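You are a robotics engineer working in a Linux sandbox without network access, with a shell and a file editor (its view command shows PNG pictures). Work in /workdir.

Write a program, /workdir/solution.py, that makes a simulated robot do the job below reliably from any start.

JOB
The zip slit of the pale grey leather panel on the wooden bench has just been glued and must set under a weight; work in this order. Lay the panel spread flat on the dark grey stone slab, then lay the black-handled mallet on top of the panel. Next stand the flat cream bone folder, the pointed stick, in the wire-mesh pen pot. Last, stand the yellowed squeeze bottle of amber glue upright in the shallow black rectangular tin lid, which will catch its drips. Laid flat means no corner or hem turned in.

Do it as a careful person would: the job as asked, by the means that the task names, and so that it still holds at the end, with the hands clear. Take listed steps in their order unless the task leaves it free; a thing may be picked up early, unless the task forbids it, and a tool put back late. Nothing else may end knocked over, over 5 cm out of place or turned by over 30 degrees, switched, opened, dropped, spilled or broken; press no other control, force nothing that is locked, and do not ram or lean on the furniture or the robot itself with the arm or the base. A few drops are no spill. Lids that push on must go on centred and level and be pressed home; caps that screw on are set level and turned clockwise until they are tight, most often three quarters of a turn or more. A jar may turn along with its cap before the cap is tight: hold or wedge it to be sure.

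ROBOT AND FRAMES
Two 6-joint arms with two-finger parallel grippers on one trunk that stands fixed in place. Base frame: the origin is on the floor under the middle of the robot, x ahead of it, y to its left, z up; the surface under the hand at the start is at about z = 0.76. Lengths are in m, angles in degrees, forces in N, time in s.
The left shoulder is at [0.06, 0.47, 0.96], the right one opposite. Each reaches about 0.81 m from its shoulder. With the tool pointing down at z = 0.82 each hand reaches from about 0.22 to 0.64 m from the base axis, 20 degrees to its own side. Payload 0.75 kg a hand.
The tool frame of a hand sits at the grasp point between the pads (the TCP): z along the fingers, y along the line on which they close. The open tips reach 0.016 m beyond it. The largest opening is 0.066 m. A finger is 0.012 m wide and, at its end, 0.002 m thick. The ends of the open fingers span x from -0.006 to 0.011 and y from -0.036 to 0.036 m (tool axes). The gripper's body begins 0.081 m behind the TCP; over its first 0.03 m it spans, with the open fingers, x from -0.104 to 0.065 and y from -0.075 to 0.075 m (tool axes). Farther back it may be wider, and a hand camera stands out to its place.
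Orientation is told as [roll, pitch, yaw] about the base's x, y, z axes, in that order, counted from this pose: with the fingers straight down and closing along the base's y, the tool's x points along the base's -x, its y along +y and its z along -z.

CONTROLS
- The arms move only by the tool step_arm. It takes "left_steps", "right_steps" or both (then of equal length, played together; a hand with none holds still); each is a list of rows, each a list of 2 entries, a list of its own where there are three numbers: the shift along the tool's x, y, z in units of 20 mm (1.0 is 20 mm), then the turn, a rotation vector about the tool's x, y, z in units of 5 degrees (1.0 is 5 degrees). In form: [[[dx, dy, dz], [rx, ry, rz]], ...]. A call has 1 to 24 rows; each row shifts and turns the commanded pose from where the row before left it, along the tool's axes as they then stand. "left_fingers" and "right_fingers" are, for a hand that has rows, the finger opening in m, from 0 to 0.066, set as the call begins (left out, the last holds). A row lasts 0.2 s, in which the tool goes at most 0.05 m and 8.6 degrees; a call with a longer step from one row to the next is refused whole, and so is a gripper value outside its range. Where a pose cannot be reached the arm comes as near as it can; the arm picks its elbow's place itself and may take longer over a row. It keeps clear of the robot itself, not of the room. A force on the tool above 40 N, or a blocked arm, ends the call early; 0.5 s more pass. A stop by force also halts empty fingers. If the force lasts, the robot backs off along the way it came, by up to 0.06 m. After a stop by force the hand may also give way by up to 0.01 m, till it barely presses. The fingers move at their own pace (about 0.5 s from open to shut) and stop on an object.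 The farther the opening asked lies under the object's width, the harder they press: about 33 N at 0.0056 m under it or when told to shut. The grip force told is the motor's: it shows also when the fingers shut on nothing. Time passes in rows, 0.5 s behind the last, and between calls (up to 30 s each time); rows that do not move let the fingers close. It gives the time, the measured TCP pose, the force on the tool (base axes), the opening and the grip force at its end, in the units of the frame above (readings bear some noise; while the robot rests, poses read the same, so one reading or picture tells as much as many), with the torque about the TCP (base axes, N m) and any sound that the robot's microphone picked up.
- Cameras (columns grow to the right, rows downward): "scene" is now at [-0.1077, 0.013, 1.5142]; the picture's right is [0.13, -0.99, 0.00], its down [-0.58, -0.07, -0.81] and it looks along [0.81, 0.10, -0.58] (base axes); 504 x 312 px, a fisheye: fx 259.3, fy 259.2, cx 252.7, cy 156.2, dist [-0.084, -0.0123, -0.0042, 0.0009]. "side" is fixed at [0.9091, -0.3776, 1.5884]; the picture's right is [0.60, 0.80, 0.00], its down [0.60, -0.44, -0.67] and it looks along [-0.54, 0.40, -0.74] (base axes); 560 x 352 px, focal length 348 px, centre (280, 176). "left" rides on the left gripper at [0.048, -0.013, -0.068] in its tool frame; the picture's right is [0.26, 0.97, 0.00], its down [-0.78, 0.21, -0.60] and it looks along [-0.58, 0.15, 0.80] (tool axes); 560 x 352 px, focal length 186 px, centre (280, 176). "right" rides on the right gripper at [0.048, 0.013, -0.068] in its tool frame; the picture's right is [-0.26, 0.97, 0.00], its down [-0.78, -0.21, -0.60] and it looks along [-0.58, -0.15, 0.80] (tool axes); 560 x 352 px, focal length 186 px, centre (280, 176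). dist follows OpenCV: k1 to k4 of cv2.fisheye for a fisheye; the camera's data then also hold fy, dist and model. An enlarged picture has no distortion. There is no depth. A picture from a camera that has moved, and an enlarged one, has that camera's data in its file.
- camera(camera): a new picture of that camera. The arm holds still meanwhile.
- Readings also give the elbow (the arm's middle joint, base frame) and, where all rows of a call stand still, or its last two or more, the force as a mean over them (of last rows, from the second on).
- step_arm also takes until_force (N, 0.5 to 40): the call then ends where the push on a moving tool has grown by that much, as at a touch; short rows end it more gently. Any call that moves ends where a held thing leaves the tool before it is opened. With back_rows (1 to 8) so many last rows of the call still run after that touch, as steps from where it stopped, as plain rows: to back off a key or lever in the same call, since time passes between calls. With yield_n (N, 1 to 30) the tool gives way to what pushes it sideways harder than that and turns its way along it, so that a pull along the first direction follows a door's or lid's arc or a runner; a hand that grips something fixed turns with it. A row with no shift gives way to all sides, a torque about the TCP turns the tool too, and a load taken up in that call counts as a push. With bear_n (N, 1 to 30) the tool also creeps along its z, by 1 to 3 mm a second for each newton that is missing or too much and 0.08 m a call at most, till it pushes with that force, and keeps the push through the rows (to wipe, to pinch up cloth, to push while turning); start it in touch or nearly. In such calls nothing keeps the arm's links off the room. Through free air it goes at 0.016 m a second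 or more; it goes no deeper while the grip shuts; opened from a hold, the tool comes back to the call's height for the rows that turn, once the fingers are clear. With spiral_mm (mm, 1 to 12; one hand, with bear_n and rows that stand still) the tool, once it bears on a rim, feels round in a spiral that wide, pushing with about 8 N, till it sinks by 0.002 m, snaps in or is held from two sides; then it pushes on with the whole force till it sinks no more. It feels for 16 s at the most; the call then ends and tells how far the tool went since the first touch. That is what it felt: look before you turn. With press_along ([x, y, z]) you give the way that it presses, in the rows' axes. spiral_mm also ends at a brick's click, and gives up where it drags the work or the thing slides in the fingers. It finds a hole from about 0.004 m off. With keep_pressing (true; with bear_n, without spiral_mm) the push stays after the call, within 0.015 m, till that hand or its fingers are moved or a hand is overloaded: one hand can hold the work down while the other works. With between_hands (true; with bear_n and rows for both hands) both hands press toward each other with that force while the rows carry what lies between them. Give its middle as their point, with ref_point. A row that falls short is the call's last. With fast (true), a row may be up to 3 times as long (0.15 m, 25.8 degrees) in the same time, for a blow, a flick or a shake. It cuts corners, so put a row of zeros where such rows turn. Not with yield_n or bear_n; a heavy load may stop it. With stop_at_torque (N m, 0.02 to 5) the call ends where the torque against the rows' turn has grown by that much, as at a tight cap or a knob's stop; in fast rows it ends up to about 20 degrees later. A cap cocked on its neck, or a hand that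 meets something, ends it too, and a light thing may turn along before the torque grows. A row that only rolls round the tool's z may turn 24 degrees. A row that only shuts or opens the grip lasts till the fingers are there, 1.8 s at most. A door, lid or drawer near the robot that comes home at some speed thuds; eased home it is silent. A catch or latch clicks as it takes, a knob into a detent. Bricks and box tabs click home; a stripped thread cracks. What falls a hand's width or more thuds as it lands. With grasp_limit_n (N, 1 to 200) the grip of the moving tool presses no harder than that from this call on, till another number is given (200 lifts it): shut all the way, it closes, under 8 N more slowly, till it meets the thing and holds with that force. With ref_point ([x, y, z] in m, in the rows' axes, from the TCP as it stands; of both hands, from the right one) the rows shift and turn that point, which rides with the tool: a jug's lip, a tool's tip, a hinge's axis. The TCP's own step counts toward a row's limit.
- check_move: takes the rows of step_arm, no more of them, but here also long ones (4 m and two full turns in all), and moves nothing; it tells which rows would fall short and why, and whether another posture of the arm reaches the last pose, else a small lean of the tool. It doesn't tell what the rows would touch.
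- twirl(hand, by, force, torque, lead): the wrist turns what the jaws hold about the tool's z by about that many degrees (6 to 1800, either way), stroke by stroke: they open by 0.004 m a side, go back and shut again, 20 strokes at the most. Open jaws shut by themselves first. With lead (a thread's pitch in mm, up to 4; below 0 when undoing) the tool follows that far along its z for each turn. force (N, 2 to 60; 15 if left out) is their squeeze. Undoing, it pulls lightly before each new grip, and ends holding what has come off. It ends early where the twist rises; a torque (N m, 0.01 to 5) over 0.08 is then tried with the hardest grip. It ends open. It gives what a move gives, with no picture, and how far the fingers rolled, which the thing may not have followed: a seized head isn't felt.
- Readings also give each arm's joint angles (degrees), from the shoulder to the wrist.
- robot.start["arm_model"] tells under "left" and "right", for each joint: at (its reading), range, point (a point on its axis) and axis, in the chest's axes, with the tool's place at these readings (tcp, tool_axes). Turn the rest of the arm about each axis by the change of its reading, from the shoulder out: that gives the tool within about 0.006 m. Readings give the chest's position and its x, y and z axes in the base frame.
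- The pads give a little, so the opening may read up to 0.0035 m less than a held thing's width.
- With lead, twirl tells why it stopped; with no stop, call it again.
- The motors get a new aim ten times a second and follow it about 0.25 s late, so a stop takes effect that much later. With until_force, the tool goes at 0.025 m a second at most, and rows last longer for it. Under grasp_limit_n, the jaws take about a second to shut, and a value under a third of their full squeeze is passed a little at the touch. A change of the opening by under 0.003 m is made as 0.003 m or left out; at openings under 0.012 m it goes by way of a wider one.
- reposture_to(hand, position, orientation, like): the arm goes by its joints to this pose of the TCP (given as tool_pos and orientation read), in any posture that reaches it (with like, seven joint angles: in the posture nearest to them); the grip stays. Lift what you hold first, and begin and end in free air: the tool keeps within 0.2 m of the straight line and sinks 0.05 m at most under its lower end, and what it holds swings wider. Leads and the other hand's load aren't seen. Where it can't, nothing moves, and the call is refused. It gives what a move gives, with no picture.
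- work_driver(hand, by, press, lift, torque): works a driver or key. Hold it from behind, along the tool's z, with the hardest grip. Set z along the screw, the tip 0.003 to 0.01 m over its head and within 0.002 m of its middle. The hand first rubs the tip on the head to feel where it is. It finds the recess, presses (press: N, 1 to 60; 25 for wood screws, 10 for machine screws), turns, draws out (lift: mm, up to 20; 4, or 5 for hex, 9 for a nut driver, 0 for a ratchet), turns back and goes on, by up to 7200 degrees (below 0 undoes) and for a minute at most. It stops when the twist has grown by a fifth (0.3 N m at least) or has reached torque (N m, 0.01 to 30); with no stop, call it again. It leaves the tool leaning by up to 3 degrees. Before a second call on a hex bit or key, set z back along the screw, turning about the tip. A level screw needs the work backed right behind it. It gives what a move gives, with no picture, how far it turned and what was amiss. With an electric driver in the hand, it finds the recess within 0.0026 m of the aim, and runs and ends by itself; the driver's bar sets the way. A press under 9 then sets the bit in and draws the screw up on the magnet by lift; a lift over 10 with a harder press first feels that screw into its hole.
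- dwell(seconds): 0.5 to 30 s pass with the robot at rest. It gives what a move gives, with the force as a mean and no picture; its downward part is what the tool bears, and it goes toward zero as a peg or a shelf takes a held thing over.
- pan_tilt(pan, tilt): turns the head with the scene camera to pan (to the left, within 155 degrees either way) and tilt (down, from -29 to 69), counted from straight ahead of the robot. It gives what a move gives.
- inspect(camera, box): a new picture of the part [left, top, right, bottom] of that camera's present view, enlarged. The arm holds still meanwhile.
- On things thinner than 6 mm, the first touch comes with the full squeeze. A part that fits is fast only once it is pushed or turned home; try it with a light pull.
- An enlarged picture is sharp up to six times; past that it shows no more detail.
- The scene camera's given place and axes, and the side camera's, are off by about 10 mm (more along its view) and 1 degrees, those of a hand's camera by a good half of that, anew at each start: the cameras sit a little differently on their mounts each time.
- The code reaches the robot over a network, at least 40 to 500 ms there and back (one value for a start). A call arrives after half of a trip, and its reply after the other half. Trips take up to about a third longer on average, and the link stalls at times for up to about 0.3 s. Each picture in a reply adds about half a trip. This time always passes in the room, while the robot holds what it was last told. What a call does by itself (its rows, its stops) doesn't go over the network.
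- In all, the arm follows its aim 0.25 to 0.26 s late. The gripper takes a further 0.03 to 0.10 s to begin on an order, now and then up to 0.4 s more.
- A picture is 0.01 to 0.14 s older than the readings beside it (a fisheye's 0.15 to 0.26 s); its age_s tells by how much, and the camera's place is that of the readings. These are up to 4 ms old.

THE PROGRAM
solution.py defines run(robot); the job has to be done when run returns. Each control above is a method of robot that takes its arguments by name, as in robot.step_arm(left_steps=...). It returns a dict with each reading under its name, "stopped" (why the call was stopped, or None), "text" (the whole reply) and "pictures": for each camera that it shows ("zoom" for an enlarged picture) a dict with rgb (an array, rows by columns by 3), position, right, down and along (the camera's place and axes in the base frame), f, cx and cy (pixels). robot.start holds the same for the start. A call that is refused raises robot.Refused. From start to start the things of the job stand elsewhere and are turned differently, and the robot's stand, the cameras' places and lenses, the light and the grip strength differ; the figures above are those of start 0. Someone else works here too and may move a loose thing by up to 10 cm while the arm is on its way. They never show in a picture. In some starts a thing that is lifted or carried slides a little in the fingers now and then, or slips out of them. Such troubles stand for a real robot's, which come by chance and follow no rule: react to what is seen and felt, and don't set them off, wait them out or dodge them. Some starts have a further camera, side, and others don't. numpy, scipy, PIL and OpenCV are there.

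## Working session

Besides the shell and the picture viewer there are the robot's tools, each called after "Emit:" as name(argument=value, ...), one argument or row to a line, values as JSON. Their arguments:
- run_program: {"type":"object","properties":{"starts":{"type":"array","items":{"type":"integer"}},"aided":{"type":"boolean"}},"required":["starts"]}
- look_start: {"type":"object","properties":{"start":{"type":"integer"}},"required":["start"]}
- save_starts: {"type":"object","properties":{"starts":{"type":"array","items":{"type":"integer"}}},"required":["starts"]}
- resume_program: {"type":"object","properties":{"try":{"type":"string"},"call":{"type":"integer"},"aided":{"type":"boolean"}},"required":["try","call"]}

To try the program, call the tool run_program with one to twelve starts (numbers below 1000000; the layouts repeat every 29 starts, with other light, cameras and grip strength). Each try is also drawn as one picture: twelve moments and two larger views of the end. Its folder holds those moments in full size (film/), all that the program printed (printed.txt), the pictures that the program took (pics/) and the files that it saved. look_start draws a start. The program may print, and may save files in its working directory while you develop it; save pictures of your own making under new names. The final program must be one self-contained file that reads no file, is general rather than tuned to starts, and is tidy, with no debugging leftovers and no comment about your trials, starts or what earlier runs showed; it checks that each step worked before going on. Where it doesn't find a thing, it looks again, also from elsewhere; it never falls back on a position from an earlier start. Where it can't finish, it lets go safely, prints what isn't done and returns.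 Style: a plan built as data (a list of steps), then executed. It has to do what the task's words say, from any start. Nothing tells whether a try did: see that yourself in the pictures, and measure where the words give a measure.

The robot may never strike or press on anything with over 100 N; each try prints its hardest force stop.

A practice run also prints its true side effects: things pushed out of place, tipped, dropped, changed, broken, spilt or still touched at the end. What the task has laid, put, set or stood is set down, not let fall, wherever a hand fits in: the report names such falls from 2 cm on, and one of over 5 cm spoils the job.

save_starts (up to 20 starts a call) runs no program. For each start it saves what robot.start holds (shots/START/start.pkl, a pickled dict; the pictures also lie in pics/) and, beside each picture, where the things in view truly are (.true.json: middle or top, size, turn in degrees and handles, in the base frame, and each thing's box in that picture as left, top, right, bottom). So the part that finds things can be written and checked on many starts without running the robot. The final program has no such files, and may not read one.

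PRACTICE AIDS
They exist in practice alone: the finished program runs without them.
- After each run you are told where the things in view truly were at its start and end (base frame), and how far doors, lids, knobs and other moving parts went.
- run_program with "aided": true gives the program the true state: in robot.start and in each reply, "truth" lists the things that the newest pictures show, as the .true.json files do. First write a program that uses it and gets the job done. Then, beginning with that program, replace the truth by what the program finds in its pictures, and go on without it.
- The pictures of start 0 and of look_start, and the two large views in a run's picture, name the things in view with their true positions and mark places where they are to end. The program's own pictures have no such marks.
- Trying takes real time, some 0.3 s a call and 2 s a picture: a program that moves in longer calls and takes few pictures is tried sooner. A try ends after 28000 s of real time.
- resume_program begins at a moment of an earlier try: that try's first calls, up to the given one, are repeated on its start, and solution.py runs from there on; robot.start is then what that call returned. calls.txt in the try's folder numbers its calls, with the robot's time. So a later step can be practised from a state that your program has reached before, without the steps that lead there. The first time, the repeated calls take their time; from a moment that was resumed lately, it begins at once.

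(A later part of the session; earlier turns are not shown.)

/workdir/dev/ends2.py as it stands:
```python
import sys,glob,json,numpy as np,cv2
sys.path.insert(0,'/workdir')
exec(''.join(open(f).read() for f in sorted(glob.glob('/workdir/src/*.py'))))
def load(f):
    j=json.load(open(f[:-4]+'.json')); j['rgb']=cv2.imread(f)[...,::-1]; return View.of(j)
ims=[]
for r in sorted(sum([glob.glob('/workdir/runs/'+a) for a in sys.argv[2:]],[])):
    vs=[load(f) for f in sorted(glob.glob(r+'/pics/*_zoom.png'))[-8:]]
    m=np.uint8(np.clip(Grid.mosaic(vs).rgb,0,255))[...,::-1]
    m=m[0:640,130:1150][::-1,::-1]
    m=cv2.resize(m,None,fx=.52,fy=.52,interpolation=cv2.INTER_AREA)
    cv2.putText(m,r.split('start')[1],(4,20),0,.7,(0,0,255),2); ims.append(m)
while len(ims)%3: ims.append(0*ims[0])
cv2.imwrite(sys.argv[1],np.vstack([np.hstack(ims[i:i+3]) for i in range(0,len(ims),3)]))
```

View /workdir/dev/e1.png

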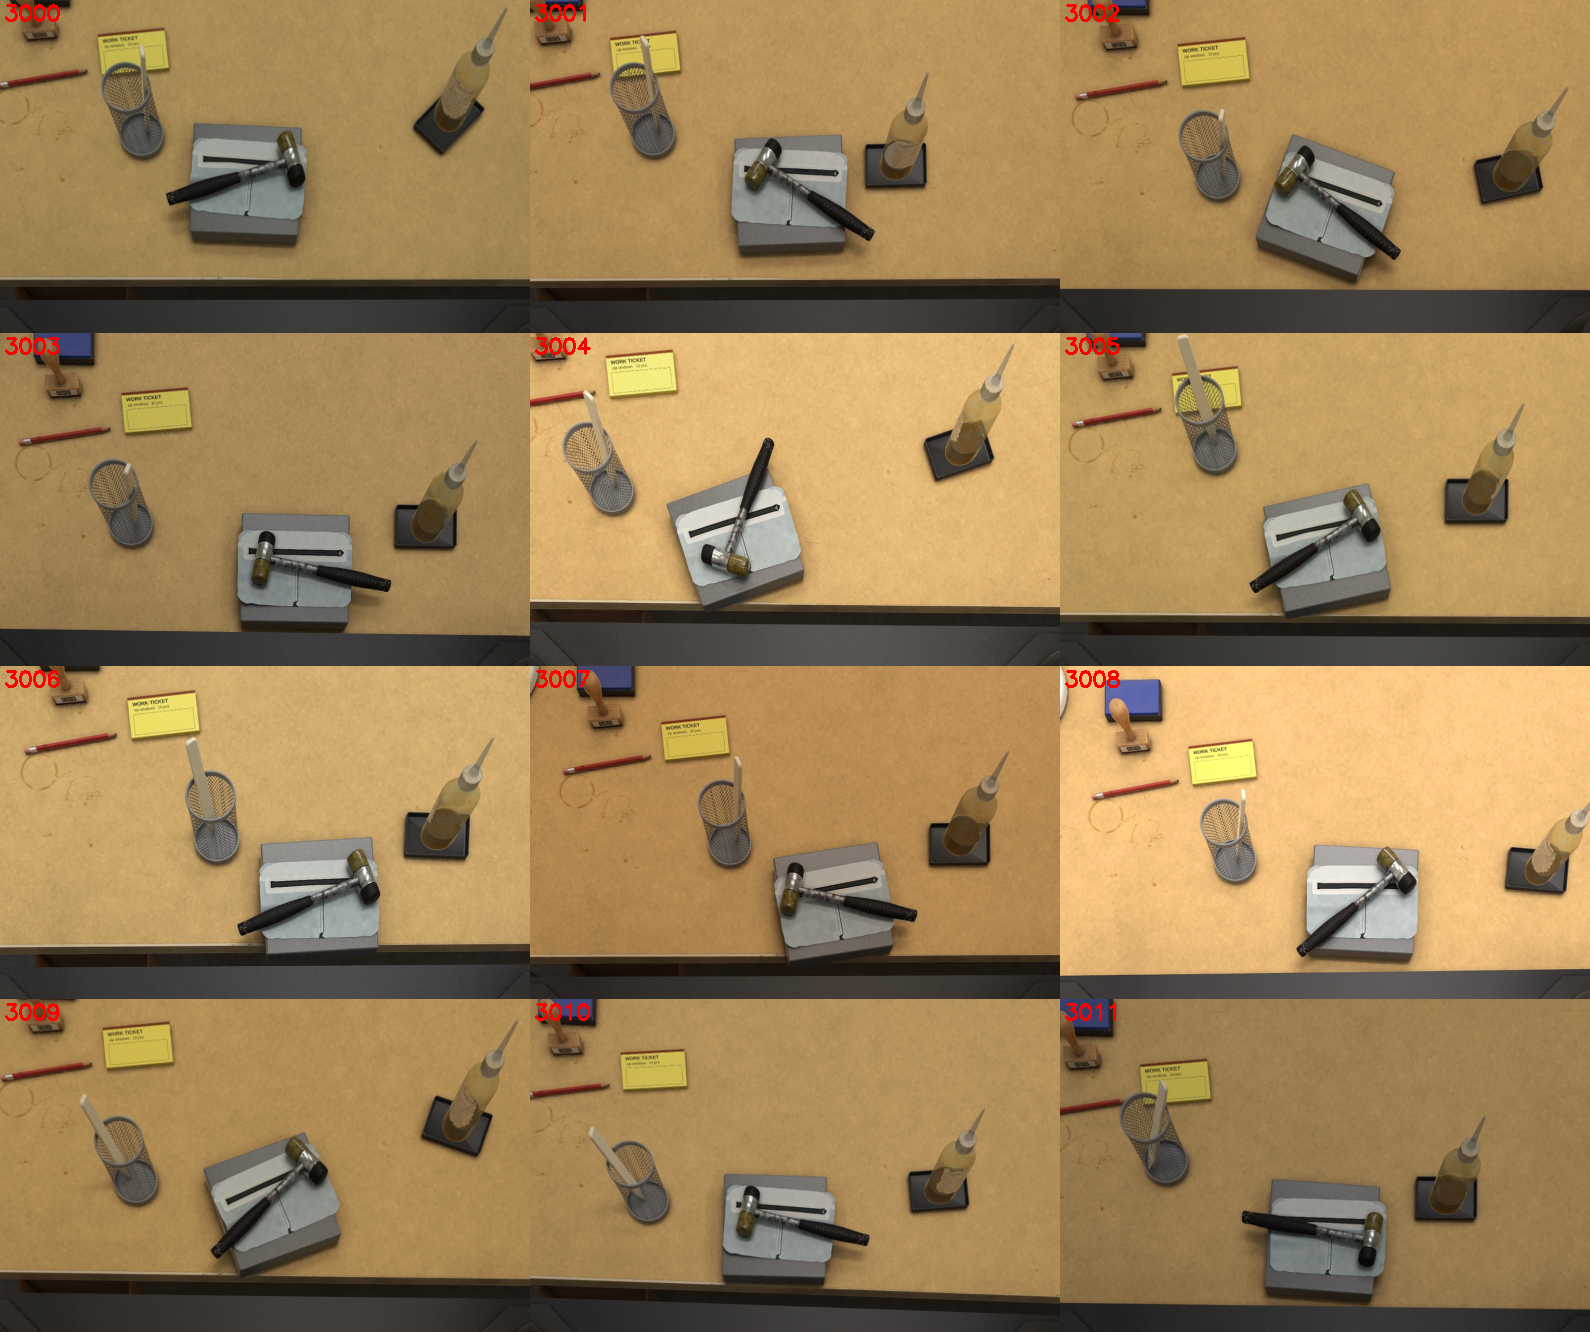

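Emit:
run_program(
  starts=[3012,3013,3014,3015,3016,3017,3018,3019,3020],
)

```text
start 3012: the program ran to its end; ended at 300 s after 296 calls; force stops 0; side effects: none; picture: runs/057_start3012/film.png
truly, at the start (base frame, m): bag panel in work middle [0.33, -0.267, 0.761], its own corners [[0.241, -0.184, 0.761], [0.272, -0.373, 0.762], [0.403, -0.352, 0.761], [0.372, -0.163, 0.761]], 100% lying open; granite slab top [0.4, -0.02, 0.789], turned -90.0 degrees; two-faced mallet middle [0.686, -0.319, 0.772], turned -4.0 degrees; blunt bone folder middle [0.351, 0.202, 0.763], turned 136.0 degrees; pen pot top [0.573, 0.151, 0.764], turned 112.0 degrees; used glue bottle middle [0.563, 0.018, 0.819], turned 52.0 degrees; ink pad lid top [0.456, -0.296, 0.764], turned 82.0 degrees; granite slab middle [0.4, -0.02, 0.775], turned -90.0 degrees; nozzle cap of the used glue bottle middle [0.563, 0.018, 0.898], turned 52.0 degrees; lift-off lid of the ink pad middle [0.456, -0.296, 0.765], turned 82.0 degrees; pen pot middle [0.573, 0.151, 0.809], turned 112.0 degrees
truly, at the end (base frame, m): bag panel in work middle [0.412, -0.016, 0.791], its own corners [[0.339, 0.08, 0.796], [0.338, -0.112, 0.791], [0.47, -0.112, 0.791], [0.47, 0.08, 0.792]], 100% lying open; granite slab top [0.4, -0.02, 0.789], turned -90.0 degrees; two-faced mallet middle [0.396, -0.049, 0.803], turned -8.0 degrees; blunt bone folder middle [0.6, 0.162, 0.838], turned -146.0 degrees; pen pot top [0.576, 0.151, 0.764], turned 111.0 degrees; used glue bottle middle [0.456, -0.299, 0.823], turned -55.0 degrees; ink pad lid top [0.456, -0.296, 0.764], turned 82.0 degrees; nozzle cap of the used glue bottle middle [0.456, -0.299, 0.901], turned -55.0 degrees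; glue brush middle [0.385, -0.726, 0.765], turned -87.0 degrees; lift-off lid of the ink pad middle [0.456, -0.296, 0.765], turned 82.0 degrees; lid of the glue pot middle [0.41, -0.8, 0.818], turned -90.0 degrees; glue pot middle [0.41, -0.8, 0.791], turned -90.0 degrees
While trying to stand the folder in the pen pot: the folder is no longer where it was.
The job is done.

start 3013: the program ran to its end; ended at 357 s after 378 calls; force stops 2, the hardest at 40 N; side effects: none; picture: runs/057_start3013/film.png
truly, at the start (base frame, m): bag panel in work middle [0.33, -0.167, 0.761], its own corners [[0.241, -0.084, 0.761], [0.272, -0.273, 0.762], [0.403, -0.252, 0.761], [0.372, -0.063, 0.761]], 100% lying open; granite slab top [0.342, 0.081, 0.789], turned -86.0 degrees; two-faced mallet middle [0.634, -0.018, 0.772], turned 136.0 degrees; blunt bone folder middle [0.372, 0.362, 0.763], turned 59.0 degrees; pen pot top [0.559, 0.299, 0.764], turned -39.0 degrees; used glue bottle middle [0.711, 0.171, 0.819], turned 23.0 degrees; ink pad lid top [0.455, -0.219, 0.764], turned -99.0 degrees; granite slab middle [0.342, 0.081, 0.775], turned -86.0 degrees; lift-off lid of the ink pad middle [0.455, -0.219, 0.765], turned -99.0 degrees; pen pot middle [0.559, 0.299, 0.809], turned -39.0 degrees; nozzle cap of the used glue bottle middle [0.711, 0.171, 0.898], turned 23.0 degrees
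truly, at the end (base frame, m): bag panel in work middle [0.344, 0.084, 0.791], its own corners [[0.272, 0.18, 0.791], [0.269, -0.012, 0.791], [0.402, -0.012, 0.791], [0.401, 0.179, 0.791]], 100% lying open; granite slab top [0.342, 0.081, 0.789], turned -86.0 degrees; two-faced mallet middle [0.326, 0.114, 0.803], turned -161.0 degrees; blunt bone folder middle [0.576, 0.276, 0.838], turned 120.0 degrees; pen pot top [0.56, 0.298, 0.764], turned -38.0 degrees; used glue bottle middle [0.454, -0.222, 0.823], turned -56.0 degrees; ink pad lid top [0.455, -0.219, 0.764], turned -99.0 degrees; glue brush middle [0.385, -0.626, 0.765], turned -87.0 degrees; lid of the glue pot middle [0.41, -0.7, 0.818], turned -90.0 degrees; glue pot middle [0.41, -0.7, 0.791], turned -90.0 degrees; nozzle cap of the used glue bottle middle [0.454, -0.222, 0.901], turned -56.0 degrees; nozzle cap of the new glue bottle middle [0.55, -0.7, 0.898], turned -70.0 degrees; steel star stamp middle [0.38, -0.769, 0.767], turned -90.0 degrees; new glue bottle middle [0.55, -0.7, 0.819], turned -70.0 degrees
While trying to spread the panel flat on the slab: stopped in row 2 (left hand): the force on the tool passed its limit at 40 N (the readings are from after the stop).
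While trying to spread the panel flat on the slab: stopped in row 2 (left hand): the force on the tool passed its limit at 40 N (the readings are from after the stop).
The job is done.

start 3014: the program ran to its end; ended at 375 s after 352 calls; force stops 0; side effects: none; picture: runs/057_start3014/film.png
truly, at the start (base frame, m): bag panel in work middle [0.33, -0.167, 0.761], its own corners [[0.241, -0.084, 0.761], [0.272, -0.273, 0.762], [0.403, -0.252, 0.761], [0.372, -0.063, 0.761]], 100% lying open; granite slab top [0.362, 0.057, 0.789], turned -92.0 degrees; two-faced mallet middle [0.724, -0.105, 0.772], turned 123.0 degrees; blunt bone folder middle [0.349, 0.333, 0.763], turned -132.0 degrees; pen pot top [0.509, 0.247, 0.764], turned 154.0 degrees; used glue bottle middle [0.657, 0.14, 0.819], turned -161.0 degrees; ink pad lid top [0.483, -0.269, 0.764], turned 167.0 degrees; granite slab middle [0.362, 0.057, 0.775], turned -92.0 degrees; lift-off lid of the ink pad middle [0.483, -0.269, 0.765], turned 167.0 degrees; pen pot middle [0.509, 0.247, 0.809], turned 154.0 degrees; nozzle cap of the used glue bottle middle [0.657, 0.14, 0.898], turned -161.0 degrees
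truly, at the end (base frame, m): bag panel in work middle [0.374, 0.051, 0.791], its own corners [[0.306, 0.151, 0.794], [0.293, -0.04, 0.791], [0.426, -0.048, 0.791], [0.437, 0.143, 0.792]], 100% lying open; granite slab top [0.362, 0.057, 0.789], turned -92.0 degrees; two-faced mallet middle [0.363, 0.082, 0.803], turned -174.0 degrees; blunt bone folder middle [0.504, 0.221, 0.837], turned 70.0 degrees; pen pot top [0.509, 0.247, 0.764], turned 154.0 degrees; used glue bottle middle [0.486, -0.27, 0.823], turned 156.0 degrees; ink pad lid top [0.483, -0.269, 0.764], turned 167.0 degrees; glue brush middle [0.385, -0.626, 0.765], turned -87.0 degrees; lid of the glue pot middle [0.41, -0.7, 0.818], turned -90.0 degrees; nozzle cap of the used glue bottle middle [0.486, -0.27, 0.901], turned 156.0 degrees; glue pot middle [0.41, -0.7, 0.791], turned -90.0 degrees; nozzle cap of the new glue bottle middle [0.55, -0.7, 0.898], turned -70.0 degrees; steel star stamp middle [0.38, -0.769, 0.767], turned -90.0 degrees; new glue bottle middle [0.55, -0.7, 0.819], turned -70.0 degrees; lift-off lid of the ink pad middle [0.483, -0.269, 0.765], turned 167.0 degrees; pen pot middle [0.509, 0.247, 0.809], turned 154.0 degrees
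While trying to stand the folder in the pen pot: stopped in row 6 (left hand): the held thing left the tool.
The job is done.

start 3015: the program ran to its end; ended at 266 s after 261 calls; force stops 0; side effects: none; picture: runs/057_start3015/film.png
truly, at the start (base frame, m): bag panel in work middle [0.28, -0.317, 0.761], its own corners [[0.191, -0.234, 0.761], [0.222, -0.423, 0.762], [0.353, -0.402, 0.761], [0.322, -0.213, 0.761]], 100% lying open; granite slab top [0.325, -0.02, 0.789], turned -89.0 degrees; two-faced mallet middle [0.637, -0.152, 0.772], turned 110.0 degrees; blunt bone folder middle [0.278, 0.215, 0.763], turned -99.0 degrees; pen pot top [0.452, 0.213, 0.764], turned -35.0 degrees; used glue bottle middle [0.622, 0.037, 0.819], turned -167.0 degrees; ink pad lid top [0.415, -0.33, 0.764], turned -90.0 degrees; granite slab middle [0.325, -0.02, 0.775], turned -89.0 degrees; pen pot middle [0.452, 0.213, 0.809], turned -35.0 degrees; lift-off lid of the ink pad middle [0.415, -0.33, 0.765], turned -90.0 degrees; nozzle cap of the used glue bottle middle [0.622, 0.037, 0.898], turned -167.0 degrees; pad of work tickets middle [0.63, 0.185, 0.763], turned -84.0 degrees
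truly, at the end (base frame, m): bag panel in work middle [0.333, -0.029, 0.791], its own corners [[0.256, 0.063, 0.791], [0.265, -0.129, 0.791], [0.397, -0.121, 0.791], [0.384, 0.07, 0.791]], 100% lying open; granite slab top [0.325, -0.02, 0.789], turned -89.0 degrees; two-faced mallet middle [0.335, -0.001, 0.803], turned 163.0 degrees; blunt bone folder middle [0.461, 0.187, 0.838], turned 105.0 degrees; pen pot top [0.452, 0.213, 0.764], turned -35.0 degrees; used glue bottle middle [0.413, -0.332, 0.823], turned 99.0 degrees; ink pad lid top [0.415, -0.33, 0.764], turned -90.0 degrees; nozzle cap of the used glue bottle middle [0.413, -0.332, 0.901], turned 99.0 degrees; lift-off lid of the ink pad middle [0.415, -0.33, 0.765], turned -90.0 degrees; glue brush middle [0.335, -0.776, 0.765], turned -87.0 degrees; lid of the glue pot middle [0.36, -0.85, 0.818], turned -90.0 degrees; pen pot middle [0.452, 0.213, 0.809], turned -35.0 degrees
truly, parts that move: drying fan vanes turns from 0 (shut) to 180 (open) degrees: 0 at the start, 0 to 0 on the way, 0 at the end
While trying to stand the glue bottle in the tin lid: the right hand cannot reach [0.613 0.026 0.879].
The job is done.

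start 3016: the program ran to its end; ended at 300 s after 240 calls; force stops 0; side effects: none; picture: runs/057_start3016/film.png
truly, at the start (base frame, m): bag panel in work middle [0.28, -0.117, 0.761], its own corners [[0.191, -0.034, 0.761], [0.222, -0.223, 0.762], [0.353, -0.202, 0.761], [0.322, -0.013, 0.761]], 100% lying open; granite slab top [0.301, 0.117, 0.789], turned -86.0 degrees; two-faced mallet middle [0.694, 0.076, 0.772], turned 67.0 degrees; blunt bone folder middle [0.251, 0.302, 0.763], turned -138.0 degrees; pen pot top [0.446, 0.379, 0.764], turned 83.0 degrees; used glue bottle middle [0.645, 0.251, 0.819], turned 134.0 degrees; ink pad lid top [0.535, -0.123, 0.764], turned -34.0 degrees; granite slab middle [0.301, 0.117, 0.775], turned -86.0 degrees; pen pot middle [0.446, 0.379, 0.809], turned 83.0 degrees; lift-off lid of the ink pad middle [0.535, -0.123, 0.765], turned -34.0 degrees; nozzle cap of the used glue bottle middle [0.645, 0.251, 0.898], turned 134.0 degrees; pad of work tickets middle [0.63, 0.385, 0.763], turned -84.0 degrees
truly, at the end (base frame, m): bag panel in work middle [0.305, 0.122, 0.791], its own corners [[0.229, 0.216, 0.791], [0.234, 0.024, 0.791], [0.367, 0.028, 0.791], [0.359, 0.22, 0.791]], 100% lying open; granite slab top [0.301, 0.117, 0.789], turned -86.0 degrees; two-faced mallet middle [0.279, 0.096, 0.803], turned -27.0 degrees; blunt bone folder middle [0.472, 0.396, 0.838], turned -149.0 degrees; pen pot top [0.448, 0.38, 0.764], turned 82.0 degrees; used glue bottle middle [0.536, -0.129, 0.823], turned 71.0 degrees; ink pad lid top [0.535, -0.123, 0.764], turned -34.0 degrees; lid of the glue pot middle [0.36, -0.65, 0.818], turned -90.0 degrees; glue brush middle [0.335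, -0.576, 0.765], turned -87.0 degrees; glue pot middle [0.36, -0.65, 0.791], turned -90.0 degrees; nozzle cap of the new glue bottle middle [0.5, -0.65, 0.898], turned -70.0 degrees; pen pot middle [0.448, 0.38, 0.809], turned 82.0 degrees; steel star stamp middle [0.33, -0.719, 0.767], turned -90.0 degrees; new glue bottle middle [0.5, -0.65, 0.819], turned -70.0 degrees; crepe rubber block middle [0.54, -0.57, 0.769], turned -70.0 degrees; pencil middle [0.58, 0.56, 0.764], turned -80.0 degrees
The job is done.

start 3017: the program ran to its end; ended at 414 s after 302 calls; force stops 1, the hardest at 40 N; side effects: none; picture: runs/057_start3017/film.png
truly, at the start (base frame, m): bag panel in work middle [0.28, -0.267, 0.761], its own corners [[0.191, -0.184, 0.761], [0.222, -0.373, 0.762], [0.353, -0.352, 0.761], [0.322, -0.163, 0.761]], 100% lying open; granite slab top [0.323, 0.023, 0.789], turned 174.0 degrees; two-faced mallet middle [0.642, -0.055, 0.772], turned 127.0 degrees; blunt bone folder middle [0.29, 0.174, 0.763], turned 178.0 degrees; pen pot top [0.514, 0.248, 0.764], turned -135.0 degrees; used glue bottle middle [0.503, 0.119, 0.819], turned 7.0 degrees; ink pad lid top [0.537, -0.337, 0.764], turned -73.0 degrees; nozzle cap of the used glue bottle middle [0.503, 0.119, 0.898], turned 7.0 degrees; granite slab middle [0.323, 0.023, 0.775], turned 174.0 degrees; pen pot middle [0.514, 0.248, 0.809], turned -135.0 degrees; lift-off lid of the ink pad middle [0.537, -0.337, 0.765], turned -73.0 degrees
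truly, at the end (base frame, m): bag panel in work middle [0.331, 0.017, 0.791], its own corners [[0.272, 0.121, 0.791], [0.245, -0.068, 0.792], [0.376, -0.086, 0.791], [0.4, 0.105, 0.791]], 100% lying open; granite slab top [0.323, 0.023, 0.789], turned 174.0 degrees; two-faced mallet middle [0.309, 0.048, 0.803], turned -148.0 degrees; blunt bone folder middle [0.542, 0.265, 0.838], turned -152.0 degrees; used glue bottle middle [0.521, -0.345, 0.823], turned -90.0 degrees; ink pad lid top [0.527, -0.341, 0.764], turned -73.0 degrees; nozzle cap of the used glue bottle middle [0.521, -0.345, 0.901], turned -90.0 degrees; glue brush middle [0.335, -0.726, 0.765], turned -87.0 degrees; lid of the glue pot middle [0.36, -0.8, 0.818], turned -90.0 degrees; glue pot middle [0.36, -0.8, 0.791], turned -90.0 degrees; lift-off lid of the ink pad middle [0.527, -0.341, 0.765], turned -73.0 degrees; pencil middle [0.58, 0.41, 0.764], turned -80.0 degrees; pen pot middle [0.517, 0.25, 0.809], turned -137.0 degrees
truly, parts that move: drying fan vanes turns from 0 (shut) to 180 (open) degrees: 0 at the start, 0 to 0 on the way, 0 at the end
While trying to spread the panel flat on the slab: stopped in row 4 (left hand): the force on the tool passed its limit at 40 N (the readings are from after the stop).
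The job is done.

start 3018: the program ran to its end; ended at 340 s after 279 calls; force stops 0; side effects: none; picture: runs/057_start3018/film.png
truly, at the start (base frame, m): bag panel in work middle [0.33, -0.367, 0.761], its own corners [[0.241, -0.284, 0.761], [0.272, -0.473, 0.762], [0.403, -0.452, 0.761], [0.372, -0.263, 0.761]], 100% lying open; granite slab top [0.399, -0.026, 0.789], turned 106.0 degrees; two-faced mallet middle [0.729, -0.295, 0.772], turned 97.0 degrees; blunt bone folder middle [0.303, 0.179, 0.763], turned 25.0 degrees; pen pot top [0.518, 0.162, 0.764], turned -162.0 degrees; used glue bottle middle [0.618, -0.136, 0.819], turned 174.0 degrees; ink pad lid top [0.465, -0.38, 0.764], turned -90.0 degrees; lift-off lid of the ink pad middle [0.465, -0.38, 0.765], turned -90.0 degrees; granite slab middle [0.399, -0.026, 0.775], turned 106.0 degrees; nozzle cap of the used glue bottle middle [0.618, -0.136, 0.898], turned 174.0 degrees; pen pot middle [0.518, 0.162, 0.809], turned -162.0 degrees
truly, at the end (base frame, m): bag panel in work middle [0.409, -0.021, 0.791], its own corners [[0.314, 0.054, 0.791], [0.36, -0.132, 0.791], [0.489, -0.099, 0.791], [0.441, 0.086, 0.792]], 100% lying open; granite slab top [0.399, -0.026, 0.789], turned 106.0 degrees; two-faced mallet middle [0.42, -0.045, 0.803], turned 45.0 degrees; blunt bone folder middle [0.525, 0.137, 0.837], turned 110.0 degrees; pen pot top [0.518, 0.162, 0.764], turned -162.0 degrees; used glue bottle middle [0.465, -0.384, 0.823], turned 98.0 degrees; ink pad lid top [0.465, -0.38, 0.764], turned -90.0 degrees; nozzle cap of the used glue bottle middle [0.465, -0.384, 0.901], turned 98.0 degrees; lift-off lid of the ink pad middle [0.465, -0.38, 0.765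], turned -90.0 degrees
truly, parts that move: drying fan vanes turns from 0 (shut) to 180 (open) degrees: 0 at the start, 0 to 0 on the way, 0 at the end
The job is done.

start 3019: the program ran to its end; ended at 305 s after 240 calls; force stops 0; side effects: none; picture: runs/057_start3019/film.png
truly, at the start (base frame, m): bag panel in work middle [0.28, -0.217, 0.761], its own corners [[0.191, -0.134, 0.761], [0.222, -0.323, 0.762], [0.353, -0.302, 0.761], [0.322, -0.113, 0.761]], 100% lying open; granite slab top [0.335, 0.023, 0.789], turned 99.0 degrees; two-faced mallet middle [0.598, -0.227, 0.772], turned -8.0 degrees; blunt bone folder middle [0.306, 0.312, 0.763], turned -140.0 degrees; pen pot top [0.448, 0.248, 0.764], turned 139.0 degrees; used glue bottle middle [0.666, 0.118, 0.819], turned -122.0 degrees; ink pad lid top [0.415, -0.23, 0.764], turned -90.0 degrees; pen pot middle [0.448, 0.248, 0.809], turned 139.0 degrees; granite slab middle [0.335, 0.023, 0.775], turned 99.0 degrees; lift-off lid of the ink pad middle [0.415, -0.23, 0.765], turned -90.0 degrees; nozzle cap of the used glue bottle middle [0.666, 0.118, 0.898], turned -122.0 degrees; pad of work tickets middle [0.63, 0.285, 0.763], turned -84.0 degrees; pencil middle [0.58, 0.46, 0.764], turned -80.0 degrees; rubber stamp middle [0.67, 0.46, 0.799], turned -85.0 degrees
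truly, at the end (base frame, m): bag panel in work middle [0.341, 0.016, 0.791], its own corners [[0.247, 0.092, 0.791], [0.292, -0.095, 0.79], [0.42, -0.062, 0.791], [0.372, 0.123, 0.791]], 100% lying open; granite slab top [0.335, 0.023, 0.789], turned 99.0 degrees; two-faced mallet middle [0.324, -0.015, 0.803], turned -14.0 degrees; blunt bone folder middle [0.443, 0.223, 0.837], turned 73.0 degrees; pen pot top [0.448, 0.248, 0.764], turned 139.0 degrees; used glue bottle middle [0.415, -0.233, 0.823], turned -170.0 degrees; ink pad lid top [0.415, -0.23, 0.764], turned -90.0 degrees; glue brush middle [0.335, -0.676, 0.765], turned -87.0 degrees; lid of the glue pot middle [0.36, -0.75, 0.818], turned -90.0 degrees; nozzle cap of the used glue bottle middle [0.415, -0.233, 0.901], turned -170.0 degrees; glue pot middle [0.36, -0.75, 0.791], turned -90.0 degrees; nozzle cap of the new glue bottle middle [0.5, -0.75, 0.898], turned -70.0 degrees; pen pot middle [0.448, 0.248, 0.809], turned 139.0 degrees; new glue bottle middle [0.5, -0.75, 0.819], turned -70.0 degrees; lift-off lid of the ink pad middle [0.415, -0.23, 0.765], turned -90.0 degrees; steel star stamp middle [0.33, -0.819, 0.767], turned -90.0 degrees
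The job is done.

start 3020: the program ran to its end; ended at 373 s after 277 calls; force stops 0; side effects: none; picture: runs/057_start3020/film.png
truly, at the start (base frame, m): bag panel in work middle [0.33, -0.367, 0.761], its own corners [[0.241, -0.284, 0.761], [0.272, -0.473, 0.762], [0.403, -0.452, 0.761], [0.372, -0.263, 0.761]], 100% lying open; granite slab top [0.349, -0.063, 0.789], turned -96.0 degrees; two-faced mallet middle [0.753, -0.281, 0.772], turned 50.0 degrees; blunt bone folder middle [0.316, 0.193, 0.763], turned 111.0 degrees; pen pot top [0.527, 0.086, 0.764], turned 175.0 degrees; used glue bottle middle [0.615, -0.112, 0.819], turned 55.0 degrees; ink pad lid top [0.445, -0.358, 0.764], turned 90.0 degrees; granite slab middle [0.349, -0.063, 0.775], turned -96.0 degrees; pen pot middle [0.527, 0.086, 0.809], turned 175.0 degrees; nozzle cap of the used glue bottle middle [0.615, -0.112, 0.898], turned 55.0 degrees; lift-off lid of the ink pad middle [0.445, -0.358, 0.765], turned 90.0 degrees; pad of work tickets middle [0.68, 0.135, 0.763], turned -84.0 degrees; pencil middle [0.63, 0.31, 0.764], turned -80.0 degrees
truly, at the end (base frame, m): bag panel in work middle [0.357, -0.06, 0.791], its own corners [[0.294, 0.042, 0.795], [0.273, -0.148, 0.791], [0.405, -0.161, 0.791], [0.423, 0.029, 0.792]], 100% lying open; granite slab top [0.349, -0.063, 0.789], turned -96.0 degrees; two-faced mallet middle [0.341, -0.109, 0.803], turned -5.0 degrees; blunt bone folder middle [0.554, 0.092, 0.838], turned -166.0 degrees; pen pot top [0.527, 0.086, 0.764], turned 175.0 degrees; used glue bottle middle [0.443, -0.363, 0.823], turned -55.0 degrees; ink pad lid top [0.445, -0.358, 0.764], turned 90.0 degrees; nozzle cap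 of the used glue bottle middle [0.443, -0.363, 0.901], turned -55.0 degrees; lift-off lid of the ink pad middle [0.445, -0.358, 0.765], turned 90.0 degrees
truly, parts that move: drying fan vanes turns from 0 (shut) to 180 (open) degrees: 0 at the start, 0 to 0 on the way, 0 at the end
The job is done.
```

Emit:
run_program(
  starts=[3021,3022,3023,3024,3025,3026,3027,3028],
)

```text
start 3021: the program ran to its end; ended at 439 s after 376 calls; force stops 0; side effects: none; picture: runs/058_start3021/film.png
truly, at the start (base frame, m): bag panel in work middle [0.33, -0.267, 0.761], its own corners [[0.241, -0.184, 0.761], [0.272, -0.373, 0.762], [0.403, -0.352, 0.761], [0.372, -0.163, 0.761]], 100% lying open; granite slab top [0.388, -0.016, 0.789], turned 175.0 degrees; two-faced mallet middle [0.685, -0.191, 0.772], turned 113.0 degrees; blunt bone folder middle [0.324, 0.148, 0.763], turned 23.0 degrees; pen pot top [0.506, 0.166, 0.764], turned 55.0 degrees; used glue bottle middle [0.627, 0.118, 0.819], turned 74.0 degrees; ink pad lid top [0.473, -0.317, 0.764], turned 111.0 degrees; pen pot middle [0.506, 0.166, 0.809], turned 55.0 degrees; granite slab middle [0.388, -0.016, 0.775], turned 175.0 degrees; nozzle cap of the used glue bottle middle [0.627, 0.118, 0.898], turned 74.0 degrees; pad of work tickets middle [0.68, 0.235, 0.763], turned -84.0 degrees; lift-off lid of the ink pad middle [0.473, -0.317, 0.765], turned 111.0 degrees
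truly, at the end (base frame, m): bag panel in work middle [0.392, -0.009, 0.791], its own corners [[0.345, 0.102, 0.791], [0.297, -0.084, 0.791], [0.425, -0.115, 0.791], [0.47, 0.071, 0.791]], 100% lying open; granite slab top [0.388, -0.016, 0.789], turned 175.0 degrees; two-faced mallet middle [0.426, -0.052, 0.803], turned 44.0 degrees; blunt bone folder middle [0.514, 0.139, 0.837], turned 84.0 degrees; pen pot top [0.507, 0.165, 0.764], turned 55.0 degrees; used glue bottle middle [0.474, -0.318, 0.823], turned 27.0 degrees; ink pad lid top [0.473, -0.317, 0.764], turned 111.0 degrees; nozzle cap of the used glue bottle middle [0.474, -0.318, 0.901], turned 27.0 degrees; glue brush middle [0.385, -0.726, 0.765], turned -87.0 degrees; lift-off lid of the ink pad middle [0.473, -0.317, 0.765], turned 111.0 degrees; lid of the glue pot middle [0.41, -0.8, 0.818], turned -90.0 degrees; glue pot middle [0.41, -0.8, 0.791], turned -90.0 degrees
While trying to lay the mallet on the panel: stopped in row 1 (right hand): the held thing left the tool.
While trying to lay the mallet on the panel: stopped in row 4 (right hand): the held thing left the tool.
The job is done.

start 3022: the program ran to its end; ended at 330 s after 276 calls; force stops 0; side effects: none; picture: runs/058_start3022/film.png
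truly, at the start (base frame, m): bag panel in work middle [0.28, -0.217, 0.761], its own corners [[0.191, -0.134, 0.761], [0.222, -0.323, 0.762], [0.353, -0.302, 0.761], [0.322, -0.113, 0.761]], 100% lying open; granite slab top [0.35, 0.03, 0.789], turned -90.0 degrees; two-faced mallet middle [0.557, -0.223, 0.772], turned -10.0 degrees; blunt bone folder middle [0.242, 0.221, 0.763], turned -126.0 degrees; pen pot top [0.409, 0.304, 0.764], turned 48.0 degrees; used glue bottle middle [0.611, 0.035, 0.819], turned -136.0 degrees; ink pad lid top [0.404, -0.212, 0.764], turned 94.0 degrees; pen pot middle [0.409, 0.304, 0.809], turned 48.0 degrees; granite slab middle [0.35, 0.03, 0.775], turned -90.0 degrees; lift-off lid of the ink pad middle [0.404, -0.212, 0.765], turned 94.0 degrees; nozzle cap of the used glue bottle middle [0.611, 0.035, 0.898], turned -136.0 degrees; pad of work tickets middle [0.63, 0.285, 0.763], turned -84.0 degrees
truly, at the end (base frame, m): bag panel in work middle [0.357, 0.023, 0.791], its own corners [[0.287, 0.121, 0.791], [0.28, -0.071, 0.791], [0.413, -0.074, 0.791], [0.415, 0.118, 0.791]], 100% lying open; granite slab top [0.35, 0.03, 0.789], turned -90.0 degrees; two-faced mallet middle [0.328, -0.006, 0.803], turned -31.0 degrees; blunt bone folder middle [0.441, 0.324, 0.837], turned -150.0 degrees; pen pot top [0.419, 0.31, 0.764], turned 47.0 degrees; used glue bottle middle [0.405, -0.214, 0.823], turned -150.0 degrees; ink pad lid top [0.404, -0.212, 0.764], turned 94.0 degrees; glue brush middle [0.335, -0.676, 0.765], turned -87.0 degrees; pen pot middle [0.419, 0.31, 0.809], turned 47.0 degrees; lid of the glue pot middle [0.36, -0.75, 0.818], turned -90.0 degrees; nozzle cap of the used glue bottle middle [0.405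, -0.214, 0.901], turned -150.0 degrees; glue pot middle [0.36, -0.75, 0.791], turned -90.0 degrees; nozzle cap of the new glue bottle middle [0.5, -0.75, 0.898], turned -70.0 degrees; new glue bottle middle [0.5, -0.75, 0.819], turned -70.0 degrees; steel star stamp middle [0.33, -0.819, 0.767], turned -90.0 degrees; pencil middle [0.58, 0.46, 0.764], turned -80.0 degrees
The job is done.

start 3023: the program ran to its end; ended at 411 s after 322 calls; force stops 0; side effects: none; picture: runs/058_start3023/film.png
truly, at the start (base frame, m): bag panel in work middle [0.33, -0.267, 0.761], its own corners [[0.241, -0.184, 0.761], [0.272, -0.373, 0.762], [0.403, -0.352, 0.761], [0.372, -0.163, 0.761]], 100% lying open; granite slab top [0.402, -0.045, 0.789], turned 177.0 degrees; two-faced mallet middle [0.688, -0.061, 0.772], turned 112.0 degrees; blunt bone folder middle [0.29, 0.239, 0.763], turned -113.0 degrees; pen pot top [0.445, 0.148, 0.764], turned 99.0 degrees; used glue bottle middle [0.683, 0.123, 0.819], turned 66.0 degrees; ink pad lid top [0.549, -0.333, 0.764], turned 168.0 degrees; pen pot middle [0.445, 0.148, 0.809], turned 99.0 degrees; granite slab middle [0.402, -0.045, 0.775], turned 177.0 degrees; lift-off lid of the ink pad middle [0.549, -0.333, 0.765], turned 168.0 degrees; nozzle cap of the used glue bottle middle [0.683, 0.123, 0.898], turned 66.0 degrees
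truly, at the end (base frame, m): bag panel in work middle [0.415, -0.044, 0.791], its own corners [[0.348, 0.056, 0.791], [0.335, -0.135, 0.792], [0.468, -0.142, 0.791], [0.476, 0.049, 0.791]], 100% lying open; granite slab top [0.402, -0.045, 0.789], turned 177.0 degrees; two-faced mallet middle [0.393, -0.014, 0.803], turned -153.0 degrees; blunt bone folder middle [0.453, 0.123, 0.837], turned 106.0 degrees; pen pot top [0.445, 0.148, 0.764], turned 99.0 degrees; used glue bottle middle [0.551, -0.334, 0.823], turned -18.0 degrees; ink pad lid top [0.549, -0.333, 0.764], turned 168.0 degrees; nozzle cap of the used glue bottle middle [0.551, -0.334, 0.901], turned -18.0 degrees; glue brush middle [0.385, -0.726, 0.765], turned -87.0 degrees; lid of the glue pot middle [0.41, -0.8, 0.818], turned -90.0 degrees; glue pot middle [0.41, -0.8, 0.791], turned -90.0 degrees; lift-off lid of the ink pad middle [0.549, -0.333, 0.765], turned 168.0 degrees
The job is done.

start 3024: the program ran to its end; ended at 342 s after 292 calls; force stops 0; side effects: none; picture: runs/058_start3024/film.png
truly, at the start (base frame, m): bag panel in work middle [0.33, -0.317, 0.761], its own corners [[0.241, -0.234, 0.761], [0.272, -0.423, 0.762], [0.403, -0.402, 0.761], [0.372, -0.213, 0.761]], 100% lying open; granite slab top [0.349, -0.057, 0.789], turned -55.0 degrees; two-faced mallet middle [0.744, -0.24, 0.772], turned 42.0 degrees; blunt bone folder middle [0.357, 0.139, 0.763], turned 4.0 degrees; pen pot top [0.547, 0.128, 0.764], turned -98.0 degrees; used glue bottle middle [0.683, 0.004, 0.819], turned 128.0 degrees; ink pad lid top [0.465, -0.33, 0.764], turned -90.0 degrees; granite slab middle [0.349, -0.057, 0.775], turned -55.0 degrees; lift-off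 lid of the ink pad middle [0.465, -0.33, 0.765], turned -90.0 degrees; pen pot middle [0.547, 0.128, 0.809], turned -98.0 degrees; nozzle cap of the used glue bottle middle [0.683, 0.004, 0.898], turned 128.0 degrees
truly, at the end (base frame, m): bag panel in work middle [0.355, -0.053, 0.791], its own corners [[0.242, -0.011, 0.796], [0.342, -0.174, 0.791], [0.455, -0.104, 0.791], [0.353, 0.059, 0.792]], 100% lying open; granite slab top [0.349, -0.057, 0.789], turned -55.0 degrees; two-faced mallet middle [0.355, -0.089, 0.803], turned 14.0 degrees; blunt bone folder middle [0.561, 0.104, 0.838], turned 114.0 degrees; pen pot top [0.548, 0.127, 0.764], turned -99.0 degrees; used glue bottle middle [0.466, -0.331, 0.823], turned -168.0 degrees; ink pad lid top [0.465, -0.33, 0.764], turned -90.0 degrees; nozzle cap of the used glue bottle middle [0.466, -0.331, 0.901], turned -168.0 degrees; lift-off lid of the ink pad middle [0.465, -0.33, 0.765], turned -90.0 degrees; glue brush middle [0.385, -0.776, 0.765], turned -87.0 degrees; lid of the glue pot middle [0.41, -0.85, 0.818], turned -90.0 degrees
truly, parts that move: drying fan vanes turns from 0 (shut) to 180 (open) degrees: 0 at the start, 0 to 0 on the way, 0 at the end
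While trying to lay the mallet on the panel: the mallet is not in the right hand.
While trying to stand the folder in the pen pot: the folder is no longer where it was.
The job is done.

start 3025: the program ran to its end; ended at 374 s after 287 calls; force stops 0; side effects: none; picture: runs/058_start3025/film.png
truly, at the start (base frame, m): bag panel in work middle [0.28, -0.317, 0.761], its own corners [[0.191, -0.234, 0.761], [0.222, -0.423, 0.762], [0.353, -0.402, 0.761], [0.322, -0.213, 0.761]], 100% lying open; granite slab top [0.35, -0.07, 0.789], turned -90.0 degrees; two-faced mallet middle [0.714, -0.247, 0.772], turned 71.0 degrees; blunt bone folder middle [0.307, 0.21, 0.763], turned -104.0 degrees; pen pot top [0.532, 0.144, 0.764], turned 74.0 degrees; used glue bottle middle [0.586, -0.086, 0.819], turned 38.0 degrees; ink pad lid top [0.399, -0.316, 0.764], turned 88.0 degrees; granite slab middle [0.35, -0.07, 0.775], turned -90.0 degrees; pen pot middle [0.532, 0.144, 0.809], turned 74.0 degrees; nozzle cap of the used glue bottle middle [0.586, -0.086, 0.898], turned 38.0 degrees; lift-off lid of the ink pad middle [0.399, -0.316, 0.765], turned 88.0 degrees; pad of work tickets middle [0.63, 0.185, 0.763], turned -84.0 degrees; pencil middle [0.58, 0.36, 0.764], turned -80.0 degrees
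truly, at the end (base frame, m): bag panel in work middle [0.359, -0.069, 0.791], its own corners [[0.29, 0.029, 0.791], [0.282, -0.162, 0.791], [0.415, -0.167, 0.791], [0.419, 0.025, 0.791]], 100% lying open; granite slab top [0.35, -0.07, 0.789], turned -90.0 degrees; two-faced mallet middle [0.331, -0.046, 0.803], turned -141.0 degrees; blunt bone folder middle [0.546, 0.12, 0.837], turned 111.0 degrees; pen pot top [0.532, 0.144, 0.764], turned 74.0 degrees; used glue bottle middle [0.399, -0.315, 0.823], turned -28.0 degrees; ink pad lid top [0.399, -0.316, 0.764], turned 88.0 degrees; nozzle cap of the used glue bottle middle [0.399, -0.315, 0.901], turned -28.0 degrees; lift-off lid of the ink pad middle [0.399, -0.316, 0.765], turned 88.0 degrees; glue brush middle [0.335, -0.776, 0.765], turned -87.0 degrees; lid of the glue pot middle [0.36, -0.85, 0.818], turned -90.0 degrees
truly, parts that move: drying fan vanes turns from 0 (shut) to 180 (open) degrees: 0 at the start, 0 to 0 on the way, 0 at the end; drying fan speed dial turns from 0 (shut) to 120 (open) degrees: 0 at the start, 0 to 0 on the way, 0 at the end
While trying to stand the folder in the pen pot: the folder is no longer where it was.
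The job is done.

start 3026: the program ran to its end; ended at 313 s after 323 calls; force stops 1, the hardest at 40 N; side effects: none; picture: runs/058_start3026/film.png
truly, at the start (base frame, m): bag panel in work middle [0.28, -0.217, 0.761], its own corners [[0.191, -0.134, 0.761], [0.222, -0.323, 0.762], [0.353, -0.302, 0.761], [0.322, -0.113, 0.761]], 100% lying open; granite slab top [0.334, 0.027, 0.789], turned -115.0 degrees; two-faced mallet middle [0.565, -0.253, 0.772], turned 3.0 degrees; blunt bone folder middle [0.319, 0.208, 0.763], turned -15.0 degrees; pen pot top [0.404, 0.318, 0.764], turned 171.0 degrees; used glue bottle middle [0.658, 0.085, 0.819], turned 169.0 degrees; ink pad lid top [0.402, -0.299, 0.764], turned 84.0 degrees; granite slab middle [0.334, 0.027, 0.775], turned -115.0 degrees; pen pot middle [0.404, 0.318, 0.809], turned 171.0 degrees; lift-off lid of the ink pad middle [0.402, -0.299, 0.765], turned 84.0 degrees; nozzle cap of the used glue bottle middle [0.658, 0.085, 0.898], turned 169.0 degrees; pad of work tickets middle [0.63, 0.285, 0.763], turned -84.0 degrees
truly, at the end (base frame, m): bag panel in work middle [0.339, 0.024, 0.791], its own corners [[0.312, 0.141, 0.798], [0.232, -0.033, 0.791], [0.353, -0.088, 0.791], [0.431, 0.087, 0.792]], 100% lying open; granite slab top [0.334, 0.027, 0.789], turned -115.0 degrees; two-faced mallet middle [0.297, -0.01, 0.803], turned -44.0 degrees; blunt bone folder middle [0.407, 0.291, 0.837], turned 87.0 degrees; pen pot top [0.404, 0.318, 0.764], turned 171.0 degrees; used glue bottle middle [0.403, -0.301, 0.823], turned 131.0 degrees; ink pad lid top [0.402, -0.299, 0.764], turned 84.0 degrees; nozzle cap of the used glue bottle middle [0.403,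 -0.301, 0.901], turned 131.0 degrees; glue brush middle [0.335, -0.676, 0.765], turned -87.0 degrees; pen pot middle [0.404, 0.318, 0.809], turned 171.0 degrees; lid of the glue pot middle [0.36, -0.75, 0.818], turned -90.0 degrees; glue pot middle [0.36, -0.75, 0.791], turned -90.0 degrees; lift-off lid of the ink pad middle [0.402, -0.299, 0.765], turned 84.0 degrees; new glue bottle middle [0.5, -0.75, 0.819], turned -70.0 degrees; steel star stamp middle [0.33, -0.819, 0.767], turned -90.0 degrees; pencil middle [0.58, 0.46, 0.764], turned -80.0 degrees
The job is done.

start 3027: the program ran to its end; ended at 319 s after 276 calls; force stops 0; side effects: none; picture: runs/058_start3027/film.png
truly, at the start (base frame, m): bag panel in work middle [0.33, -0.267, 0.761], its own corners [[0.241, -0.184, 0.761], [0.272, -0.373, 0.762], [0.403, -0.352, 0.761], [0.372, -0.163, 0.761]], 100% lying open; granite slab top [0.36, -0.015, 0.789], turned -83.0 degrees; two-faced mallet middle [0.686, -0.239, 0.772], turned 35.0 degrees; blunt bone folder middle [0.316, 0.165, 0.763], turned 8.0 degrees; pen pot top [0.5, 0.283, 0.764], turned 132.0 degrees; used glue bottle middle [0.579, 0.033, 0.819], turned -105.0 degrees; ink pad lid top [0.5, -0.32, 0.764], turned 5.0 degrees; granite slab middle [0.36, -0.015, 0.775], turned -83.0 degrees; nozzle cap of the used glue bottle middle [0.579, 0.033, 0.898], turned -105.0 degrees; pen pot middle [0.5, 0.283, 0.809], turned 132.0 degrees; pad of work tickets middle [0.68, 0.235, 0.763], turned -84.0 degrees; lift-off lid of the ink pad middle [0.5, -0.32, 0.765], turned 5.0 degrees
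truly, at the end (base frame, m): bag panel in work middle [0.372, -0.008, 0.791], its own corners [[0.292, 0.082, 0.793], [0.305, -0.109, 0.791], [0.437, -0.1, 0.791], [0.423, 0.092, 0.792]], 100% lying open; granite slab top [0.36, -0.015, 0.789], turned -83.0 degrees; two-faced mallet middle [0.365, -0.042, 0.803], turned 6.0 degrees; blunt bone folder middle [0.502, 0.255, 0.838], turned 81.0 degrees; pen pot top [0.5, 0.283, 0.764], turned 132.0 degrees; used glue bottle middle [0.5, -0.318, 0.823], turned 150.0 degrees; ink pad lid top [0.5, -0.32, 0.764], turned 5.0 degrees; nozzle cap of the used glue bottle middle [0.5, -0.318, 0.901], turned 150.0 degrees; glue brush middle [0.385, -0.726, 0.765], turned -87.0 degrees; lid of the glue pot middle [0.41, -0.8, 0.818], turned -90.0 degrees; pen pot middle [0.5, 0.283, 0.809], turned 132.0 degrees; lift-off lid of the ink pad middle [0.5, -0.32, 0.765], turned 5.0 degrees; glue pot middle [0.41, -0.8, 0.791], turned -90.0 degrees
The job is done.

start 3028: the program ran to its end; ended at 292 s after 289 calls; force stops 0; side effects: none; picture: runs/058_start3028/film.png
truly, at the start (base frame, m): bag panel in work middle [0.33, -0.317, 0.761], its own corners [[0.241, -0.234, 0.761], [0.272, -0.423, 0.762], [0.403, -0.402, 0.761], [0.372, -0.213, 0.761]], 100% lying open; granite slab top [0.359, -0.082, 0.789], turned 90.0 degrees; two-faced mallet middle [0.686, -0.127, 0.772], turned 90.0 degrees; blunt bone folder middle [0.354, 0.112, 0.763], turned 70.0 degrees; pen pot top [0.496, 0.22, 0.764], turned 100.0 degrees; used glue bottle middle [0.645, 0.071, 0.819], turned -45.0 degrees; ink pad lid top [0.468, -0.312, 0.764], turned 85.0 degrees; granite slab middle [0.359, -0.082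, 0.775], turned 90.0 degrees; lift-off lid of the ink pad middle [0.468, -0.312, 0.765], turned 85.0 degrees; pen pot middle [0.496, 0.22, 0.809], turned 100.0 degrees; nozzle cap of the used glue bottle middle [0.645, 0.071, 0.898], turned -45.0 degrees
truly, at the end (base frame, m): bag panel in work middle [0.365, -0.091, 0.791], its own corners [[0.291, 0.004, 0.791], [0.293, -0.188, 0.791], [0.426, -0.185, 0.791], [0.42, 0.007, 0.791]], 100% lying open; granite slab top [0.359, -0.082, 0.789], turned 90.0 degrees; two-faced mallet middle [0.318, -0.058, 0.803], turned -128.0 degrees; blunt bone folder middle [0.488, 0.195, 0.837], turned 74.0 degrees; pen pot top [0.496, 0.22, 0.764], turned 100.0 degrees; used glue bottle middle [0.466, -0.313, 0.823], turned -58.0 degrees; ink pad lid top [0.468, -0.312, 0.764], turned 85.0 degrees; nozzle cap of the used glue bottle middle [0.466, -0.313, 0.901], turned -58.0 degrees; lift-off lid of the ink pad middle [0.468, -0.312, 0.765], turned 85.0 degrees; glue brush middle [0.385, -0.776, 0.765], turned -87.0 degrees; lid of the glue pot middle [0.41, -0.85, 0.818], turned -90.0 degrees
truly, parts that move: drying fan vanes turns from 0 (shut) to 180 (open) degrees: 0 at the start, 0 to 0 on the way, 0 at the end
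The job is done.
```

```bash
cd /workdir && python dev/ends2.py dev/e2.png '057_*'; python dev/ends2.py dev/e3.png '058_*'; ls -la dev/e2.png dev/e3.png; for d in runs/05[678]_*; do echo "== $d"; cat $d/printed.txt; done
```

```text
-rw-r--r-- 1 agent agent 2048798 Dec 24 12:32 dev/e2.png
-rw-r--r-- 1 agent agent 1813895 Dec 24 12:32 dev/e3.png
== runs/056_start3000
While trying to stand the folder in the pen pot: the folder is no longer where it was.
While trying to stand the folder in the pen pot: stopped in row 4 (left hand): the held thing left the tool.
While trying to stand the folder in the pen pot: stopped in row 4 (left hand): the held thing left the tool.
While trying to stand the glue bottle in the tin lid: the left hand cannot reach [0.644 0.101 0.877].
The job is done.
== runs/056_start3001
The job is done.
== runs/056_start3002
While trying to stand the folder in the pen pot: the folder is no longer where it was.
The job is done.
== runs/056_start3003
The job is done.
== runs/056_start3004
The job is done.
== runs/056_start3005
The job is done.
== runs/056_start3006
The job is done.
== runs/056_start3007
The job is done.
== runs/056_start3008
The job is done.
== runs/056_start3009
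The job is done.
== runs/056_start3010
The job is done.
== runs/056_start3011
The job is done.
== runs/057_start3012
While trying to stand the folder in the pen pot: the folder is no longer where it was.
The job is done.
== runs/057_start3013
While trying to spread the panel flat on the slab: stopped in row 2 (left hand): the force on the tool passed its limit at 40 N (the readings are from after the stop).
While trying to spread the panel flat on the slab: stopped in row 2 (left hand): the force on the tool passed its limit at 40 N (the readings are from after the stop).
The job is done.
== runs/057_start3014
While trying to stand the folder in the pen pot: stopped in row 6 (left hand): the held thing left the tool.
The job is done.
== runs/057_start3015
While trying to stand the glue bottle in the tin lid: the right hand cannot reach [0.613 0.026 0.879].
The job is done.
== runs/057_start3016
The job is done.
== runs/057_start3017
While trying to spread the panel flat on the slab: stopped in row 4 (left hand): the force on the tool passed its limit at 40 N (the readings are from after the stop).
The job is done.
== runs/057_start3018
The job is done.
== runs/057_start3019
The job is done.
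== runs/057_start3020
The job is done.
== runs/058_start3021
While trying to lay the mallet on the panel: stopped in row 1 (right hand): the held thing left the tool.
While trying to lay the mallet on the panel: stopped in row 4 (right hand): the held thing left the tool.
The job is done.
== runs/058_start3022
The job is done.
== runs/058_start3023
The job is done.
== runs/058_start3024
While trying to lay the mallet on the panel: the mallet is not in the right hand.
While trying to stand the folder in the pen pot: the folder is no longer where it was.
The job is done.
== runs/058_start3025
While trying to stand the folder in the pen pot: the folder is no longer where it was.
The job is done.
== runs/058_start3026
The job is done.
== runs/058_start3027
The job is done.
== runs/058_start3028
The job is done.
```

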